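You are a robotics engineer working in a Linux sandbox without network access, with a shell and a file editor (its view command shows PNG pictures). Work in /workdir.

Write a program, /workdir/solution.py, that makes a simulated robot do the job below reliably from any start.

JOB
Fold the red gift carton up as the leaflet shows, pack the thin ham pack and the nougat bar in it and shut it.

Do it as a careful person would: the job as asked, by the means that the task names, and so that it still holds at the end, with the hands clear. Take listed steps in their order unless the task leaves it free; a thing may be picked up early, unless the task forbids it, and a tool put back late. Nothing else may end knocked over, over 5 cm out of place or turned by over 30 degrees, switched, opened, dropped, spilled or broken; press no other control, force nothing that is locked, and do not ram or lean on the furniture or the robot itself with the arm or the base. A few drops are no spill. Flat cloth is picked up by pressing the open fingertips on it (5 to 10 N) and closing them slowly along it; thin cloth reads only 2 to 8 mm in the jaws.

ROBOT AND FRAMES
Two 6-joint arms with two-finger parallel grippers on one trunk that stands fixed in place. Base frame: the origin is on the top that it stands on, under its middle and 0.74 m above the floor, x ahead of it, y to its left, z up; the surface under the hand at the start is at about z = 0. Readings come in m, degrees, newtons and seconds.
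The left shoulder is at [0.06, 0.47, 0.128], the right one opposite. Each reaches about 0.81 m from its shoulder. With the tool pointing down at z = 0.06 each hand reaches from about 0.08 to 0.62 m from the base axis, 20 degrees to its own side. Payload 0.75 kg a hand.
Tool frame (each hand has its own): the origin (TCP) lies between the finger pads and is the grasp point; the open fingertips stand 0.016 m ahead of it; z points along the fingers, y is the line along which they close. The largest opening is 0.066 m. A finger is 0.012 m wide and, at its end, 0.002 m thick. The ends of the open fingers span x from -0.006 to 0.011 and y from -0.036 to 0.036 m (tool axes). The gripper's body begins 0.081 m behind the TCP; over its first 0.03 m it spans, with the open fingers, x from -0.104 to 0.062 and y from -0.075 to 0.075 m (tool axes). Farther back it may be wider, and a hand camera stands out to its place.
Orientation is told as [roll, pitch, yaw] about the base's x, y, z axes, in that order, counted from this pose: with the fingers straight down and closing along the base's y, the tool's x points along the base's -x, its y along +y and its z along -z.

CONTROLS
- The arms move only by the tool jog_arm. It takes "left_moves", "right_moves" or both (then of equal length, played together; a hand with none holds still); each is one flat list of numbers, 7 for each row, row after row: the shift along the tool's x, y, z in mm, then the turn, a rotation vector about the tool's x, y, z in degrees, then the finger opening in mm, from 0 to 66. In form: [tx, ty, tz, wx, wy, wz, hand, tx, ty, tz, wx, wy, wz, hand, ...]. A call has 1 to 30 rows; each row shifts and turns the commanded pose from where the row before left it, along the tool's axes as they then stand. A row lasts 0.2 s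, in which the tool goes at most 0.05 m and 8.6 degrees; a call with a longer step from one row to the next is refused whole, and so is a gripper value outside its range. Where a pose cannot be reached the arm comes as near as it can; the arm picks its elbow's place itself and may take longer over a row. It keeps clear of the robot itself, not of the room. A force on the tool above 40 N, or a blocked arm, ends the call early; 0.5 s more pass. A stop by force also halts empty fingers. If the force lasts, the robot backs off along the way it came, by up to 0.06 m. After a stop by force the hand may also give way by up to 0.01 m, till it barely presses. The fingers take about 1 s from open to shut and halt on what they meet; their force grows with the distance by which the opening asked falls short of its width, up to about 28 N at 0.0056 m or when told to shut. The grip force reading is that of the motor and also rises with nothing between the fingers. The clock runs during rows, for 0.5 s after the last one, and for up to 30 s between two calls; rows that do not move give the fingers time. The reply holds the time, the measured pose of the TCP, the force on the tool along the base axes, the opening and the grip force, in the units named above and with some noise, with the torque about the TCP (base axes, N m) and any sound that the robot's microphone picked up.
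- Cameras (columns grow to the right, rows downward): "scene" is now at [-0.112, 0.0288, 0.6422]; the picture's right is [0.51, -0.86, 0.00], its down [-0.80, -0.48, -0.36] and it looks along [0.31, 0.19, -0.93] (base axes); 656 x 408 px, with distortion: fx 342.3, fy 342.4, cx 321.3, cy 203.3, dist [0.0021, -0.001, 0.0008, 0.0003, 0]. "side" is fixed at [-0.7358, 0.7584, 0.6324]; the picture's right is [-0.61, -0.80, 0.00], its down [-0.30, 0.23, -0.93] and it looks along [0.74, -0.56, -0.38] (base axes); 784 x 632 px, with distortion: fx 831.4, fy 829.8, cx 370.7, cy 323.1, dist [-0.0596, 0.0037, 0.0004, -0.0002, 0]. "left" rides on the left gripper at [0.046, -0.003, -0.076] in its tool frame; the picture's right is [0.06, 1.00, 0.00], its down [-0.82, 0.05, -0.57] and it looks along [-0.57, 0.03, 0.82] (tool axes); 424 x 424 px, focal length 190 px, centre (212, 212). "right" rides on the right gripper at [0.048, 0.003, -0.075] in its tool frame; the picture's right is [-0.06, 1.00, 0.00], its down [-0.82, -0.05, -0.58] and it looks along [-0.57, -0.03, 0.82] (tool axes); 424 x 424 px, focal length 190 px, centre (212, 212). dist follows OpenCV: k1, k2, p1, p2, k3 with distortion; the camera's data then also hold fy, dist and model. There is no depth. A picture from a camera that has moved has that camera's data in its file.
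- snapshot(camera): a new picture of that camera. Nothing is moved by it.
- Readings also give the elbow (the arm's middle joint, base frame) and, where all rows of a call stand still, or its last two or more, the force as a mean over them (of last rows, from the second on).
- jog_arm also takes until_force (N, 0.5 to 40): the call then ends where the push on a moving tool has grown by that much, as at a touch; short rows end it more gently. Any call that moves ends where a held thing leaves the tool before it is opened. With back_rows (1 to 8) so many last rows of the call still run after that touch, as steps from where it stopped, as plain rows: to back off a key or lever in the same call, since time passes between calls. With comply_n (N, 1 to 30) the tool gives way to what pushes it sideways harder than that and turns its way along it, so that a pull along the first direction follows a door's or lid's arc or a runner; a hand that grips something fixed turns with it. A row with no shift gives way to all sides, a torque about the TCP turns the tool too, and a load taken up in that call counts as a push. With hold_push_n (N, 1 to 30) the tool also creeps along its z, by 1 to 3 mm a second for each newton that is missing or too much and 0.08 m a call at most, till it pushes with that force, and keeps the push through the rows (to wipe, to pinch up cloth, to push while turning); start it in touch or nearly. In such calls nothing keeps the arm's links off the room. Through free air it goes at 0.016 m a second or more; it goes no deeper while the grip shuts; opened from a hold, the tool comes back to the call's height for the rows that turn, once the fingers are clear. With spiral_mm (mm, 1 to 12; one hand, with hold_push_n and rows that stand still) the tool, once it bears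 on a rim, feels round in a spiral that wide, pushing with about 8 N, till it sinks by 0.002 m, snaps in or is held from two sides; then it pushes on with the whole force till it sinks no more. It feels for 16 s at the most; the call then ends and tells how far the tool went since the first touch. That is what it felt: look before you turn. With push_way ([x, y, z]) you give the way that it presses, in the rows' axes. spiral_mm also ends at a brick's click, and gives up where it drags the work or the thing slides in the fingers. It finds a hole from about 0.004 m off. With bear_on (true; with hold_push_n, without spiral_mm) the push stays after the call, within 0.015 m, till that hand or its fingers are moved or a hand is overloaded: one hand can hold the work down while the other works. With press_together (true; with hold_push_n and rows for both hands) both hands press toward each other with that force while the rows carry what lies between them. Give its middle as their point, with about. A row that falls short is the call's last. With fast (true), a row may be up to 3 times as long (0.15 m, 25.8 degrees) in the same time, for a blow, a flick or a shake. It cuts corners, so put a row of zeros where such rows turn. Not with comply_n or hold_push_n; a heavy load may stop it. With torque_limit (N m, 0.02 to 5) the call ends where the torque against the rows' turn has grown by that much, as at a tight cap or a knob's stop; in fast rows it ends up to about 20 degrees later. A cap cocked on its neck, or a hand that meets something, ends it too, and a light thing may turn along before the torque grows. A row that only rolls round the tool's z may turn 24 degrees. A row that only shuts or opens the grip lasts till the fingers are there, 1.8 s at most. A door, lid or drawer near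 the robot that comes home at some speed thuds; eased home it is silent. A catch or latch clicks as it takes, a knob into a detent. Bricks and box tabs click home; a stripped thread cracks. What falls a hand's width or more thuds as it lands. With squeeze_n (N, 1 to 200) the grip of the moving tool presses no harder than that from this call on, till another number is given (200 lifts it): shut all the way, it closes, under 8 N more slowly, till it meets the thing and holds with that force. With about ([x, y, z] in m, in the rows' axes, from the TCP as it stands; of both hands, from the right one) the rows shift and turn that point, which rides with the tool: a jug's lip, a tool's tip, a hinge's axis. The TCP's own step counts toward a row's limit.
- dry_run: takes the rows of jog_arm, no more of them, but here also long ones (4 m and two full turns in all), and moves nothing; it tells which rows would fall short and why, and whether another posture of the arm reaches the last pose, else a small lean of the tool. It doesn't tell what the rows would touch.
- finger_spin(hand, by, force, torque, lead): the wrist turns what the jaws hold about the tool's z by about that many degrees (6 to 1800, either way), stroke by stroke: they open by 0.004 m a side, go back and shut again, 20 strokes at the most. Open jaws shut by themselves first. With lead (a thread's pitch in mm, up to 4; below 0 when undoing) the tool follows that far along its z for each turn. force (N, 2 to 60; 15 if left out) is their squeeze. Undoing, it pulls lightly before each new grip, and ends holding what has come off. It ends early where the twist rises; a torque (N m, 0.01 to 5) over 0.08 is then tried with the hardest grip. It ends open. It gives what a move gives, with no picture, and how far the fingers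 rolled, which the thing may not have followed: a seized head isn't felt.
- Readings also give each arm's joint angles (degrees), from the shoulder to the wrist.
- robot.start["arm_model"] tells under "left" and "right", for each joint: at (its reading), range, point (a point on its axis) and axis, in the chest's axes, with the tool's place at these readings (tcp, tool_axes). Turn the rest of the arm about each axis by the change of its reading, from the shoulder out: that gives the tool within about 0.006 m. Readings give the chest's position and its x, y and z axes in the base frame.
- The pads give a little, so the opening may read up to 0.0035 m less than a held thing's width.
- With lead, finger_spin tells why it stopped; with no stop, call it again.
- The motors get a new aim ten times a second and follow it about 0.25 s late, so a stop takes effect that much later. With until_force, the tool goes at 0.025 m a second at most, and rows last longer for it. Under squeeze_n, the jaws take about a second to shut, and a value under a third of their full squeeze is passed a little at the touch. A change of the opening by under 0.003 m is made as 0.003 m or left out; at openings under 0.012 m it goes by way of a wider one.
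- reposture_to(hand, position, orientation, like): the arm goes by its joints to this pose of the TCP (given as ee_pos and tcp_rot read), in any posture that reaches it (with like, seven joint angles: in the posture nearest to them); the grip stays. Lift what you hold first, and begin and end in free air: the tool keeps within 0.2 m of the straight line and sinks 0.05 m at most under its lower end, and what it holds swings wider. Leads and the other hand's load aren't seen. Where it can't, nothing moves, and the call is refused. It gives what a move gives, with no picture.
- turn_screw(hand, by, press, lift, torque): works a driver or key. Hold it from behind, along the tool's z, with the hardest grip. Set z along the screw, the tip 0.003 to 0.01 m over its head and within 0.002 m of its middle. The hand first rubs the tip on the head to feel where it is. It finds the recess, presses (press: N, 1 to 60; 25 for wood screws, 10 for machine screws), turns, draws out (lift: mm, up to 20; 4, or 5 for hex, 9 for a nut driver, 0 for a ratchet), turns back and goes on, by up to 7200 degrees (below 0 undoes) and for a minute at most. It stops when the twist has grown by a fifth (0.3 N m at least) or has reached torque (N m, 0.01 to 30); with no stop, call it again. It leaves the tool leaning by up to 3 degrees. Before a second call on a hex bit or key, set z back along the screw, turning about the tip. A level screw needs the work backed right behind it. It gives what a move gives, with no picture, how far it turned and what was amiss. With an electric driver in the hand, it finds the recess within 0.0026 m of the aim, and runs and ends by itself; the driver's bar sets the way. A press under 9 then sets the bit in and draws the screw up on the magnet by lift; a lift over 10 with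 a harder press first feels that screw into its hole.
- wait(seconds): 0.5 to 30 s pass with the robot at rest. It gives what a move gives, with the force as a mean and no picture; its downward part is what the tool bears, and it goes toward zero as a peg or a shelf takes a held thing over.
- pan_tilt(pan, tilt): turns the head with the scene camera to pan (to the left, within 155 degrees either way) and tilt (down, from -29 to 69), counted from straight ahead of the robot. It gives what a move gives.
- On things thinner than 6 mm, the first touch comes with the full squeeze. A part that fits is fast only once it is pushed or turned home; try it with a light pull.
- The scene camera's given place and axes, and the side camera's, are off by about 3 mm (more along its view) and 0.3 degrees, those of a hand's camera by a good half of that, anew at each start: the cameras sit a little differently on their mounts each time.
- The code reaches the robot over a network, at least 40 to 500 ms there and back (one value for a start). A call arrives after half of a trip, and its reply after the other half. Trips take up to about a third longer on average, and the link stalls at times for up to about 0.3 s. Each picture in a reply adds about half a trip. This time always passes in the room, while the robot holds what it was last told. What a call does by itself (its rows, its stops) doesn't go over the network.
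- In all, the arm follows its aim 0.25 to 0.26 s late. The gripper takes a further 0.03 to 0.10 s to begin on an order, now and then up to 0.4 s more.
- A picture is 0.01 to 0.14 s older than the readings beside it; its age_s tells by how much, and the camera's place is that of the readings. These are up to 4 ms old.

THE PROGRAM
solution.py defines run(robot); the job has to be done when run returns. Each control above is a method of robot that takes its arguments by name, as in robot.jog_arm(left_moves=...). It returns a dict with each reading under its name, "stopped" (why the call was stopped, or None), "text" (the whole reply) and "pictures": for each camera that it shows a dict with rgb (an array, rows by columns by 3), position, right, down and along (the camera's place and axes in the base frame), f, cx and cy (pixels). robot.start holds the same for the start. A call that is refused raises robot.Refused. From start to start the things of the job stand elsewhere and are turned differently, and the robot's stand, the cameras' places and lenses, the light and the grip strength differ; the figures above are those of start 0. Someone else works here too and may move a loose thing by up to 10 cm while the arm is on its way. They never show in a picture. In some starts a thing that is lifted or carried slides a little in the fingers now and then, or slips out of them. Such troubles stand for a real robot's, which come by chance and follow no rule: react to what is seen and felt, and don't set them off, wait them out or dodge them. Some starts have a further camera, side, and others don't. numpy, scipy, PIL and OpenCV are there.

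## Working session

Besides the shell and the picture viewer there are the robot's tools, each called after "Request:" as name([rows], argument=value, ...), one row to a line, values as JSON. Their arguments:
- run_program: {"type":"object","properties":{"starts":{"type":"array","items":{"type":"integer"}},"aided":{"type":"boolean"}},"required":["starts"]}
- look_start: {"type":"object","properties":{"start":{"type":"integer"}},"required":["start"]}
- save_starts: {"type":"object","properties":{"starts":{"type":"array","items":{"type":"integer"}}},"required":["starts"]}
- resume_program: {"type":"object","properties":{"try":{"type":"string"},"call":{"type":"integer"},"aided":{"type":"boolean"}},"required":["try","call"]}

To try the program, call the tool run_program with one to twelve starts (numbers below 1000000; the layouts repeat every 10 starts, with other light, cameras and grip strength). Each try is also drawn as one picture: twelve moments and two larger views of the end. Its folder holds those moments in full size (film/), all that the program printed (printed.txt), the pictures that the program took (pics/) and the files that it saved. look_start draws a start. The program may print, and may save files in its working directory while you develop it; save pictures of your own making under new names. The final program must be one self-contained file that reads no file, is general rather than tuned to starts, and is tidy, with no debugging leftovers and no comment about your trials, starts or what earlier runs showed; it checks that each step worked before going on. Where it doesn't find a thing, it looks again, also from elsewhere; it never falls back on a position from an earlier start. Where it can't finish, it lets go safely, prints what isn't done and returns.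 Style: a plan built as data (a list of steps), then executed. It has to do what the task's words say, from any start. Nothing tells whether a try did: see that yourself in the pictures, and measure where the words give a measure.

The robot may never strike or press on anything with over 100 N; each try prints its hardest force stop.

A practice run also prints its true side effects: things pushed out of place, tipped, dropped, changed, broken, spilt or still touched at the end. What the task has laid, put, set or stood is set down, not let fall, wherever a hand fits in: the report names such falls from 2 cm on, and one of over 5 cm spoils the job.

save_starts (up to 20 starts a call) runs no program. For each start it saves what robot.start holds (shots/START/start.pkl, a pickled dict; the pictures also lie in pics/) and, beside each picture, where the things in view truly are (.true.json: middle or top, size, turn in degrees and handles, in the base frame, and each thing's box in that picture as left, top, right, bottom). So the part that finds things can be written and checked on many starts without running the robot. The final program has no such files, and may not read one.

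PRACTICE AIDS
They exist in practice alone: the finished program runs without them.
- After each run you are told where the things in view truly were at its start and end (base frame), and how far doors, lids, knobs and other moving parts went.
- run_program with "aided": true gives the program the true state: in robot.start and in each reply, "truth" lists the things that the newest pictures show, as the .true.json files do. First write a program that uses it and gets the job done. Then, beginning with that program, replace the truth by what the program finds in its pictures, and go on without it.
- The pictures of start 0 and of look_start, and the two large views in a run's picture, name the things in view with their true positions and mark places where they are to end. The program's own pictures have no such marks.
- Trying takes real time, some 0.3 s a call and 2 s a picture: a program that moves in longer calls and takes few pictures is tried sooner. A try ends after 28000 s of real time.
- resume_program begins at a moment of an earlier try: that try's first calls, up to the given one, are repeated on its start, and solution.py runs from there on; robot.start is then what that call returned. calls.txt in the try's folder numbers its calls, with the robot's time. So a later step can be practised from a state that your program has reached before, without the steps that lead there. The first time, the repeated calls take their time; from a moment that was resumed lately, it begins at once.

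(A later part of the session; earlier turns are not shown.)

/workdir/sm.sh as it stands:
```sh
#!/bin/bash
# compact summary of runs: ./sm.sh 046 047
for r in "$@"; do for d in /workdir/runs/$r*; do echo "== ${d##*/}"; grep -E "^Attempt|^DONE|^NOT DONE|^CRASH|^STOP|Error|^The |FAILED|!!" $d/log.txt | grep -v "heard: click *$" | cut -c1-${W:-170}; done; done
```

```bash
cd /workdir && r=$(ls runs | tail -1 | cut -c1-3) && W=200 ./sm.sh $r | sed -E "s/'//g; s/: /=/g"
```

```text
== 060_start32
DONE 1145.5 {B=92, Lo=90, Ro=90, F=88, Lfe=89, Rfe=89, lid=92, Rbe=90, Rt=95, Ri=84, tuck=88, Lbe=89, Lt=94, Li=85, Lw=95, Rw=93}
== 060_start40
DONE 1144.0 {B=92, Lo=90, Ro=90, F=90, Lfe=90, Rfe=90, lid=92, Rbe=90, Rt=93, Ri=86, tuck=88, Lbe=90, Lt=95, Li=84, Lw=92, Rw=94}
== 060_start41
DONE 1144.7 {B=92, Lo=90, Ro=90, F=88, Lfe=89, Rfe=89, lid=92, Rbe=89, Rt=95, Ri=84, tuck=88, Lbe=90, Lt=95, Li=85, Lw=93, Rw=91}
== 060_start44
Attempt 1 to close the right end failed=the right end hasnt clicked home.
Attempt 2 to close the right end failed=the right outer wall stands at 46 degrees.
Attempt 3 to close the right end failed=the right outer wall stands at 47 degrees.
Attempt 4 to close the right end failed=the right outer wall stands at 46 degrees.
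Attempt 5 to close the right end failed=the right outer wall stands at 46 degrees.
NOT DONE from close the right end
== 060_start45
Attempt 1 to put the ham pack aside failed=the ham pack isnt where it was.
Attempt 1 to close the right end failed=the right end hasnt clicked home.
Attempt 2 to close the right end failed=the right outer wall stands at 47 degrees.
Attempt 3 to close the right end failed=the right outer wall stands at 47 degrees.
Attempt 4 to close the right end failed=the right outer wall stands at 47 degrees.
Attempt 5 to close the right end failed=the right outer wall stands at 47 degrees.
NOT DONE from close the right end
== 060_start46
Attempt 1 to put the nougat bar aside failed=the nougat bar isnt where it was.
Attempt 1 to pack the ham failed=the ham pack isnt seen in the middle of the carton.
      !! 1061.0 jog_arm release:1107<rest:1111 stopped in row 6 (right hand)=the held thing left the tool; the commanded pose is now the measured one | stopped
DONE 1101.6 {B=90, Lo=90, Ro=90, F=90, Lfe=89, Rfe=89, lid=-4, Lt=96, Rbe=89, Rt=93, Ri=84, tuck=73, Lbe=89, Li=84, Lw=92, Rw=75}
== 060_start47
Attempt 1 to lift the right end flap failed=the right wall top stands at 8 degrees.
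DONE 1118.2 {B=92, Lo=90, Ro=90, F=90, Lfe=90, Rfe=90, lid=92, Rbe=90, Rt=94, Ri=85, tuck=88, Lbe=89, Lt=95, Li=86, Lw=91, Rw=93}
== 060_start48
Attempt 1 to pack the nougat failed=the nougat bar has been moved.
DONE 1244.9 {B=92, Lo=90, Ro=90, F=90, Lfe=89, Rfe=89, lid=92, Rbe=89, Rt=95, Ri=84, tuck=88, Lbe=90, Lt=94, Li=85, Lw=94, Rw=95}
== 060_start52
DONE 1082.5 {B=92, Lo=90, Ro=90, F=90, Lfe=90, Rfe=90, lid=92, Rbe=89, Rt=94, Ri=85, tuck=88, Lbe=89, Lt=95, Li=84, Lw=93, Rw=92}
== 060_start55
Attempt 1 to shut the lid failed=the lid stands at 45 degrees.
DONE 1163.8 {B=92, Lo=90, Ro=90, F=90, Lfe=91, Rfe=90, lid=52, Lt=94, Rbe=90, Rt=94, Ri=86, tuck=42, Lbe=90, Li=84, Lw=93, Rw=92}
== 060_start63
DONE 1201.8 {B=92, Lo=90, Ro=90, F=90, Lfe=89, Rfe=90, lid=92, Rbe=90, Rt=93, Ri=86, tuck=88, Lbe=91, Lt=95, Li=86, Lw=93, Rw=91}
== 060_start69
DONE 1174.2 {B=92, Lo=90, Ro=90, F=91, Lfe=90, Rfe=90, lid=52, Rbe=89, Rt=95, Ri=84, tuck=42, Lbe=90, Lt=94, Li=85, Lw=95, Rw=89}
```

```bash
cd /workdir && wc -l src/*.py
```

```text
  365 src/a_motion.py
  325 src/b_vision.py
  168 src/c_cell.py
  214 src/d_table.py
  397 src/e_fold.py
   70 src/f_plan.py
 1539 total
```

```bash
cd /workdir && cat src/e_fold.py
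```

```text
# ---------------------------------------------------------------- holding the carton down
#
# From here on points are in the carton's frame, with +x on each hand's own side.

FRONT, BACK, OUT, IN = (0, -1, 0), (0, 1, 0), (1, 0, 0), (-1, 0, 0)


@dataclass(frozen=True, eq=False)
class Hold:
    """Shut fingertips bearing on the carton: the tool's axes, and the way from free air to the spot."""
    axes: object
    path: tuple
    inward: float = 0.0
    force: float = 24.0
    on_floor: bool = True


ON_BACK_WALL = Hold(aim(0, 42, 10), ((20, 50, 80), (-5, 70, 45), (-5, 70, 13), (-5, 70, 3)), on_floor=False)
ON_FLOOR = Hold(aim(0, 35, 65), ((30, 10, 90), (15, 10, 55), (15, 10, 13), (15, 10, 3)))
ON_MIDDLE = Hold(aim(90, 23, -72), ((120, -50, 100), (10, -12, 75), (10, 11, 13), (10, 12, 3)), force=21)
BEFORE_LID = replace(ON_MIDDLE, path=((120, -50, 100), (25, -12, 75), (25, 19, 13), (25, 20, 3)))
ON_FLAT_END = Hold(aim(0, 35, 0), ((150, -10, 100), (136, 5, 70), (136, 5, 13), (136, 5, 3)))
ON_FLOOR_END = Hold(aim(0, 47, 0), ((110, -30, 100), (74, 0, 80), (74, 0, 13), (74, 0, 3)))
ON_END_WALL = Hold(aim(0, 62, 0), ((130, -40, 100), (75, -5, 70), (75, -5, 59)), 7)
BESIDE_WING = Hold(aim(0, 62, 0), ((130, -40, 100), (81, -15, 70), (81, -15, 59)), 3)
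REST = To((200, -45, 115), aim(0, 50, 0), OPEN, free=True)


def release(cell, hand):
    spot, cell.holds[hand] = cell.holds[hand], None
    if spot:
        tip, _ = cell.pose(hand)
        cell.move(hand, To(push=SLACK), To(tip + (0, 0, 12), speed=60), *(To(point) for point in spot.path[-3::-1]))


def rest(cell, hand):
    release(cell, hand)
    cell.move(hand, REST)


def hold(cell, hand, spot, attempt=0, look=True):
    """Hold the carton down with one hand, and see where that has left it."""
    if cell.holds[OTHER[hand]]:
        rest(cell, OTHER[hand])
    if cell.holds[hand] is not spot:
        release(cell, hand)
        cell.move(hand, To(spot.path[0], spot.axes, 0, free=True))
        if look:
            cell.look()
        shift = cell.frame[hand].T @ (on_table(WORK_PLACE) - cell.origin)
        astray = look and spot is ON_MIDDLE and np.linalg.norm(shift) > 35
        if astray:
            cell.park(OTHER[hand])
        cell.holds[hand], point, force = spot, np.array(spot.path[-1], float), spot.force - 3 * (attempt % 2)
        cell.move(hand, *(To(point) for point in spot.path[1:-1]), To(point, speed=40))
        if astray:
            cell.move(hand, To(push=(0, 0, -DRAG_FORCE)))
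            drag(cell, hand, point, point + shift)
        cell.move(hand, To(point + astray * shift, push=(-spot.inward, 0, -force)), To(seconds=0.4),
                  To(push=(-spot.inward, 0, 4 - force)))
    if look:
        cell.look()
        if np.linalg.norm(cell.pose(hand)[0] - spot.path[-1]) > 14:
            raise Failed("the holding hand is off its spot")


def check_fold(cell, hinge, low, high, angles, cameras=(SCENE,)):
    """See that a hinge stands between two angles; `angles` are those it may have come to."""
    angle = cell.look({hinge: angles}, cameras)[hinge]
    if not low <= angle <= high:
        cell.folds[hinge] = angle
        raise Failed(f"the {hinge} stands at {angle:.0f} degrees")


# ---------------------------------------------------------------- the long walls
#
# Card springs back by about two fifths of its fold, so each fold is taken well past its
# angle and held there for some seconds.

def crease_back_hinge(cell, attempt, hand):
    """With the back wall held down, lift all that lies before it by the blank's front edge.

    No finger gets under flat card, so the finger pushes on the edge and lifts it by friction.
    The crease then keeps that edge off the table.
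    """
    def lifted(angle, inward, upward, **pace):
        push = (0, inward * cos(angle) + upward * sin(angle), upward * cos(angle) - inward * sin(angle))
        return To((30, 43.5 - 140 * cos(angle), 1.5 + 140 * sin(angle)), jaw=FRONT, push=push, **pace)

    extra = 2 * attempt
    if not cell.folds:
        slide_blank(cell, attempt)
        cell.use_carton_frame()
    cell.move(hand, To((60, -120, 130), aim(0, 10, -90), 40, free=True))
    hold(cell, OTHER[hand], ON_BACK_WALL, attempt)
    cell.move(hand, To((30, -106, 40), jaw=FRONT), To((30, -106, 10), jaw=FRONT), To((30, -106, 0), jaw=FRONT, speed=40),
              To(push=(0, 0, -5), seconds=0.4), To((30, -96.5, 0), jaw=FRONT, push=(0, 17 + extra, -5), seconds=1))
    cell.move(hand, To(seconds=0.6), lifted(2, 14 + extra, 0.5, seconds=0.6),
              *(lifted(angle, force + extra, up, speed=25)
                for angle, force, up in ((8, 13, 1.5), (16, 13, 2), (24, 12, 2), (31, 12, 2))))
    cell.pause(4)
    cell.move(hand, lifted(18, 3, 0, speed=60), To((30, -112, 40), jaw=FRONT, push=SLACK))
    cell.folds["back"] = 11
    check_fold(cell, "floor", 7, 25, range(0, 26, 3))


def raise_front_wall(cell, attempt, hand):
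    """Put a finger under the lifted front wall, press the floor down, and fold the wall over."""
    def behind(angle, **way):
        return To((45, -43.5 - 42 * cos(angle), 1.5 + 42 * sin(angle)), jaw=FRONT, **way)

    if attempt:
        cell.move(hand, To((60, -130, 130), aim(0, 32, -90), 56, free=True))
        hold(cell, OTHER[hand], ON_BACK_WALL, attempt, look=False)
    cell.move(hand, To((45, -112, 30), aim(0, 32, -90), 56, jaw=FRONT), To((45, -112, 9), jaw=FRONT),
              To((45, -84, 8), jaw=FRONT, speed=50))
    hold(cell, OTHER[hand], ON_FLOOR, attempt, look=False)
    cell.folds["front"] = max(17, cell.folds.get("front", 0))
    cell.look()
    cell.move(hand, *(behind(angle - 3, gap=gap, push=(0, 5 * sin(angle), 5 * cos(angle)), speed=35)
                      for angle, gap in ((30, 50), (45, 40), (60, 32), (75, 28), (90, 28), (105, 28), (120, 28),
                                         (134, 28), (148, 28))))
    cell.pause(9)
    cell.move(hand, *(behind(angle, push=SLACK, speed=70) for angle in (120, 100, 75)), To((45, -60, 90), jaw=FRONT),
              To((110, -20, 120)))
    rest(cell, hand)
    cell.folds["front"] = 85
    check_fold(cell, "front", 50, 100, range(5, 86, 10))


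def raise_back_wall(cell, attempt, hand):
    """Take the lid's side edge between the jaws and swing it over, with the back wall."""
    def caged(angle, x=55, gap=34, speed=80):
        return To((x, 43.5 + 152 * cos(angle - 1), 1.5 + 152 * sin(angle - 1)),
                  aim(min(angle - 90, (angle - 90) / 4), 60, 0), gap, jaw=(0, sin(angle), -cos(angle)), speed=speed)

    holder = OTHER[hand]
    hold(cell, holder, ON_MIDDLE, attempt)
    start = cell.shape["back"] + 0.6 * cell.shape["lid"]
    cell.move(hand, replace(caged(max(start + 6, 24), 150), free=True), caged(start - 1, 110, 40), caged(start - 1, 55, 40, 60))
    if start < 40:
        cell.move(hand, *(caged(angle) for angle in range(25, 86, 10)))
        cell.pause(3)
        cell.move(hand, *(caged(angle, speed=100) for angle in (70, 55, 42)))
        start = 42
    hold(cell, holder, ON_FLAT_END, attempt, look=False)
    cell.move(hand, *(caged(angle) for angle in np.linspace(start + 12, 154, 11)))
    cell.pause(9)
    cell.move(hand, *(caged(angle, speed=100) for angle in (135, 120, 105, 92, 82)), caged(82, 140))
    rest(cell, hand)
    cell.folds.update(back=84, lid=8)
    check_fold(cell, "back", 75, 95, range(4, 100, 8))


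# ---------------------------------------------------------------- the ends

def fold_ear(cell, attempt, hand, wall):
    """Sweep an ear in and pinch it against its wall, from where it springs back to square."""
    way = 1 if wall == "front" else -1

    def at(x, depth, z, lean=54, jaw=(0, way, 0), **pace):
        return To((x, way * (depth - 43.5 - z * cos(84)), z), aim(0, lean, 0), jaw=jaw, **pace)

    hold(cell, OTHER[hand], ON_MIDDLE, attempt)
    cell.move(hand, at(150, -22, 50, gap=48, free=True), at(112, -20, 15), at(112, -6, 15, speed=60),
              at(111, 8, 15, speed=40), at(104, 21, 15, speed=40), at(92, 29, 16, speed=50))
    cell.move(hand, at(78, 29, 19, 57, gap=40, speed=50), at(66, 24, 24, 60, gap=28, seconds=0.6),
              at(62, 17, 24, 60, gap=19, seconds=0.6), at(61, 6.5, 24, 60, None, gap=14, seconds=0.6))
    cell.pause(2.7)
    cell.move(hand, at(64, 25, 24, 60, gap=28, seconds=0.8), at(85, 25, 24, 60, gap=34, speed=60),
              at(125, 22, 24, 60, gap=44), at(175, 22, 50, 55))
    rest(cell, hand)
    cell.folds[f"{hand} {wall} ear"] = 89
    check_fold(cell, f"{hand} {wall} ear", 55, 125, range(-1, 90, 15))


def lift_end_flap(cell, attempt, hand):
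    """Lift an end flap by friction on its edge, so that it keeps a gap for a finger."""
    def lifted(angle, inward, upward, radius=55, speed=30):
        push = (-inward * cos(angle) - upward * sin(angle), 0, upward * cos(angle) - inward * sin(angle))
        return To((142 + radius * cos(angle), -18, 1.5 + radius * sin(angle)), jaw=OUT, push=push, speed=speed)

    extra = 2 * attempt
    hold(cell, OTHER[hand], ON_MIDDLE, attempt)
    cell.move(hand, To((225, -18, 80), tilt(-90, 10, 0), 40, jaw=OUT, free=True), To((207, -18, 10), jaw=OUT),
              To((207, -18, 0), jaw=OUT, speed=40), To(push=(0, 0, -5), seconds=0.4),
              To((197, -18, 0), jaw=OUT, push=(-12 - extra, 0, -5), seconds=1))
    cell.move(hand, To(seconds=0.6), *(lifted(angle, force + extra, up) for angle, force, up in
                                       ((3, 10, 0.5), (12, 9, 2), (25, 8, 2), (40, 7, 2), (52, 5, 2))))
    cell.pause(2.5)
    cell.move(hand, lifted(30, 1, 0, 57, 40), To((212, -18, 25), jaw=OUT, push=SLACK), To((260, -18, 60), jaw=OUT))
    cell.folds[f"{hand} wall top"] = 18
    check_fold(cell, f"{hand} wall top", 10, 50, range(0, 41, 6))


def close_end(cell, attempt, hand, spot):
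    """Raise an outer wall, roll the inner wall over the ears, and press it till its tab clicks."""
    def outer(radius, angle, lean=None, gap=None, speed=60):
        return To((85.6 + radius * cos(angle), 0, 1.5 + radius * sin(angle)), lean and tilt(-90, *lean), gap,
                  jaw=OUT, speed=speed)

    def inner(radius, angle, jaw, lean=None, gap=None, **pace):
        return To((79 - radius * sin(angle), 0, 54.6 + radius * cos(angle)), lean and tilt(-90, *lean), gap,
                  jaw=jaw, **pace)

    hold(cell, OTHER[hand], spot, attempt)
    clicks, panels = cell.clicks, [f"{hand} {panel}" for panel in ("outer wall", "wall top", "inner wall")]
    if cell.folds.get(panels[2]):       # rolled before, and sprung half open
        cell.move(hand, To((190, 0, 70), tilt(-90, 55, 8), 62, jaw=OUT, free=True), To((160, 0, 22), jaw=OUT),
                  outer(48, 24), outer(46, 45, (55, 10), speed=40), outer(44, 68, (45, 12), speed=40),
                  outer(40, 85, (30, 16), speed=40))
    else:
        cell.move(hand, To((235, 0, 60), tilt(-90, 34, 0), 50, jaw=OUT, free=True), To((215, 0, 25), jaw=OUT),
                  To((212, 0, 7), jaw=OUT), To((186, 0, 6), jaw=OUT, speed=40))
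        cell.move(hand, outer(94, 12, speed=40), outer(88, 28), outer(88, 45, (34, 10), 40),
                  outer(88, 62, (32, 12), 34), outer(88, 80, (30, 12), 30), inner(34, 20, OUT, speed=60))
        cell.move(hand, inner(34, 50, OUT, speed=40), inner(34, 85, OUT, (25, 14), 26, speed=30),
                  inner(34, 85, OUT, gap=0, seconds=0.8))
        cell.move(hand, inner(35, 70, None, (3, 16), speed=60), inner(35, 70, IN, gap=62, seconds=1.8),
                  inner(35, 76, IN, (24, 16), speed=60))
    cell.folds.update(zip(panels, (50, 55, 36)))
    cell.move(hand, inner(35, 90, IN, (24, 16), 49, seconds=0.8))
    cell.move(hand, inner(37, 112, IN, (16, 18), 46, speed=30), inner(41, 135, IN, (8, 18), 40, speed=30),
              inner(44, 155, IN, (5, 20), 29, push=(-2, 0, -3), speed=30))
    cell.make_up(hand)
    cell.move(hand, To((82.3, 0, 16), tilt(-90, 3, 20), 0, SLACK, seconds=1.6))
    cell.move(hand, To(seconds=0.4), squeeze_n=12)
    cell.move(hand, To((82.3, 0, 7), push=(0, 0, -19), seconds=1.6), To(seconds=0.6))
    doubled = 7 < cell.width(hand) < 12
    cell.move(hand, To(push=SLACK), To(gap=28, seconds=0.8), squeeze_n=FIRM)
    cell.move(hand, To((82.3, -20, 80), speed=60), To((130, -50, 100)))
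    if doubled:
        cell.move(hand, To((130, -40, 100), aim(0, 62, 0), 0, free=True), To((74, -5, 70)), To((74, -5, 59), speed=40),
                  To(push=(0, 0, -20), seconds=1))
        cell.move(hand, To(push=SLACK), To((76, -5, 75), speed=60), To((130, -40, 100)))
    rest(cell, hand)
    if not doubled or (cell.clicks == clicks and not attempt):
        raise Failed(f"the {hand} end hasn't clicked home")
    cell.folds.update(dict.fromkeys(panels, 90), front=88, back=88)
    check_fold(cell, panels[0], 78, 100, range(0, 91, 10))
    cell.locked.update(panels, ("front", "back", f"{hand} front ear", f"{hand} back ear"))


# ---------------------------------------------------------------- the lid

def on_lid(lid, along, above=0.0):
    """(y, z) of a point on the lid, or `above` its outside, for the lid's angle from upright."""
    return np.array([44 - along * sin(lid) + above * cos(lid), 54.5 + along * cos(lid) + above * sin(lid)])


def on_tuck(lid, tuck, along, above=0.0):
    return on_lid(lid, 83.8) + on_lid(lid + tuck, along, above) - on_lid(0, 0)


def lid_lean(cell):
    return cell.shape["back"] + cell.shape["lid"] - 90


def bend_lid(cell, attempt, hand, bent, rests):
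    """Take the tuck flap by its side and hold the lid and the flap at the angles `bent`,
    from where they spring back to `rests`."""
    def at(lid, tuck, along=14, **way):
        return To((25 + 0.6 * (along - 14), *on_tuck(lid, tuck, along)), rolled(lid + tuck, 35), **way)

    def sweep(start, end):
        count = int(np.abs(np.subtract(end, start)).max() / 10) + 2
        return [at(*angles, speed=80) for angles in np.linspace(start, end, count)[1:]]

    hold(cell, OTHER[hand], ON_MIDDLE, attempt)
    start, sprung = (lid_lean(cell), cell.shape["tuck"]), np.add(rests, 0.15 * np.subtract(bent, rests))
    cell.move(hand, To((150, 10, 160)), at(*start, 70, gap=40, free=True), at(*start, speed=80), To(gap=0, seconds=1.2))
    if cell.shape["back"] < 85:     # draw the back wall up first, till its ear catches in the end wall
        cell.move(hand, *sweep(start, (22, start[1])))
        start = 22, start[1]
    cell.move(hand, *sweep(start, bent))
    cell.pause(4.7)
    cell.move(hand, *sweep(bent, sprung), To(gap=40, seconds=1), at(*sprung, 70), To((150, 20, 190)))
    rest(cell, hand)
    cell.folds.update(lid=rests[0], tuck=rests[1])
    check_fold(cell, "lid", rests[0] - 20, rests[0] + 12, range(-58, 18, 10))
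    check_fold(cell, "tuck", rests[1] - 20, rests[1] + 25, range(0, 81, 10))


def fold_wing(cell, attempt, hand):
    """Sweep a wing in and pinch it against the lid, from where it springs back to square.

    The sweep draws the lid upright, where the holding hand's body stops it.
    """
    def at(x, depth, push=SLACK, jaw=FRONT, lid=None, **pace):
        point = on_lid(lean if lid is None else lid, 43, -depth)
        return To((x, *point), rolled(lean, 68), jaw=jaw, push=turn(x=lean) @ push, **pace)

    hold(cell, OTHER[hand], BEFORE_LID, attempt)
    lean = lid_lean(cell)
    cell.move(hand, at(170, -10, gap=48, free=True), at(150, -25), at(109, -23))
    cell.move(hand, at(109, -8, speed=60), at(108, 12, (0, -4, 0), lid=2, speed=40),
              at(100, 26, (-2, -3, 0), lid=3, speed=40), at(84, 33, (-3, -1, 0), lid=2, speed=50))
    cell.move(hand, at(68, 31, (-3, 1, 0), lid=lean / 2, speed=50), at(56, 24, (-2, 2, 0), speed=50),
              at(52, 15, speed=50), at(51, 4.5, jaw=None, gap=13, seconds=0.8))
    cell.pause(4.7)
    cell.move(hand, at(56, 22, gap=44, seconds=0.8), at(135, 22))
    rest(cell, hand)
    cell.folds[f"{hand} wing"] = 95
    check_fold(cell, f"{hand} wing", 75, 130, range(5, 96, 15))


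PLAY = 11       # how far from the middle the goods may lie and leave room for the wings


def offset_of(cell, hand, goods, top, across):
    """Where along the carton the hand's camera shows a thing whose top is at that height; None if it doesn't."""
    yaws = [cell.shape["yaw"] + half + angle for half in (0, 180) for angle in range(-15, 16, 3)]
    score, place = goods.find(cell.picture(hand), cell.origin + (0, 0, top), (60, across), yaws, 1.5, SHADED_CARD)
    return cell.to_frame(hand, on_table(place), np.eye(3))[0][0] if score > 0.55 else None


def pack(cell, attempt, goods, level):
    """Lay a thing in the middle of the carton, on what lies at the height `level`."""
    def approach(lean):
        return To((130, -100, 85), aim(0) @ lean, free=True), To((20, -50, 85), rolled(4, 0) @ lean), To((0, -3, 85))

    def leave():
        cell.move(hand, To((20, -50, 95)), To((150, -90, 110)))
        cell.park(hand)

    def lay_down():
        check_grip(cell, hand, goods)
        tip, _ = cell.pose(hand)
        slid = offset_of(cell, hand, goods, tip[2] + goods.size[2] - GRIP_HEIGHT, 10) or 0
        cell.move(hand, To((-slid, 1, 60)), To((-slid, 2, level + GRIP_HEIGHT + 2), speed=40), carrying=True)
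        let_go_of(cell, hand)
        cell.move(hand, To((-slid, 0, 70), speed=80), To((0, -3, 95), rolled(4, 0), speed=80))

    for hand in SIDE:
        release(cell, hand)
        cell.park(hand)
    cell.look()
    hand, offset = hand_for(cell.places[goods]), None
    if attempt:
        cell.move(hand, To(gap=45), *approach(turn()))
        offset = offset_of(cell, hand, goods, level + goods.size[2], 24)
        if offset is None:
            leave()
    if offset is None:
        locate(cell, goods)
        hand, lean = pick(cell, goods, attempt)
        cell.look()
        cell.move(hand, To((160, -130, 45), aim(0) @ lean, free=True), *approach(lean), carrying=True)
        lay_down()
    elif abs(offset) > PLAY:
        raised = (52 - level) / 2 * (abs(offset) > 20)      # one end lies on a wall
        cell.move(hand, To((offset / 2, 1, 70), gap=54), To((offset / 2, 1, level + raised + GRIP_HEIGHT), speed=40))
        cell.move(hand, To(gap=0, seconds=2), squeeze_n=GENTLE)
        cell.move(hand, To((0, -3, 85), speed=50), carrying=True)
        lay_down()
    offset = offset_of(cell, hand, goods, level + goods.size[2], 24)
    leave()
    if offset is None or abs(offset) > PLAY:
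        raise Failed(f"the {goods.name} isn't seen in the middle of the carton")


def shut_lid(cell, attempt, hand):
    """Push the lid over, bend the tuck flap in between the jaws, guide it behind the front wall, and press."""
    def closing(lid, force, radial=0.0):
        return 0, radial * sin(lid) - force * cos(lid), -force * sin(lid) - radial * cos(lid)

    def behind(lid, roll, out, gap, force=2.5, **pace):
        point = on_lid(lid, 61, 2 + 6 * sin(out) * abs(sin(lid - roll))) if lid > 0 else on_lid(lid, 83.8) + (4, -23)
        return To((20, *point), rolled(roll, out), gap, closing(lid, force), BACK, **pace)

    def caged(lid, tuck, force, radial, seconds=0.8):
        rear, fore = on_lid(lid, 60, 1.5), on_tuck(lid, tuck, 26, 1.5)
        roll = azimuth(rear - fore)
        middle = (rear + fore) / 2 + 1.5 * np.array([-sin(roll), cos(roll)])
        return To((20, *middle), rolled(roll, 15), np.linalg.norm(rear - fore), closing(lid, force, radial), seconds=seconds)

    holder = OTHER[hand]
    rest(cell, holder)
    hold(cell, holder, BESIDE_WING, attempt)
    cell.move(hand, To((150, 40, 200), rolled(-25, 40), 0, free=True), To((70, 120, 170)), To((20, 112, 102), speed=80))
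    cell.move(hand, *(behind(lid, min(-27, -0.85 * lid), 31.6 - 0.3 * lid, 0, speed=60) for lid in range(-38, 53, 10)))
    cell.move(hand, behind(52, -46, 15, 50, seconds=1.6))
    cell.move(hand, caged(50, 60, 2.5, 0, 1.4))
    cell.move(hand, caged(48, 80, 2.3, 3), caged(48, 100, 2.3, 4.5), caged(49, 118, 2.3, 5))
    cell.move(hand, caged(58, 118, 2.5, 5), caged(68, 116, 2.5, 4.5))
    cell.move(hand, behind(70, 20, 15, 48, 3, seconds=1), behind(72, -12, 15, 48, 3, seconds=1))
    rest(cell, holder)
    cell.move(hand, behind(80, -12, 15, 48, 4, speed=40), behind(90, -12, 15, 48, 5, speed=40),
              To(push=(0, 0, -8), seconds=0.6))
    cell.pause(6)
    cell.move(hand, To(push=SLACK), To(cell.pose(hand)[0] + (0, 0, 25), speed=80), To((150, -30, 130)))
    rest(cell, hand)
    cell.pause(4)
    cell.folds.update(lid=91, tuck=89)
    check_fold(cell, "lid", 82, 100, range(1, 92, 10))
```

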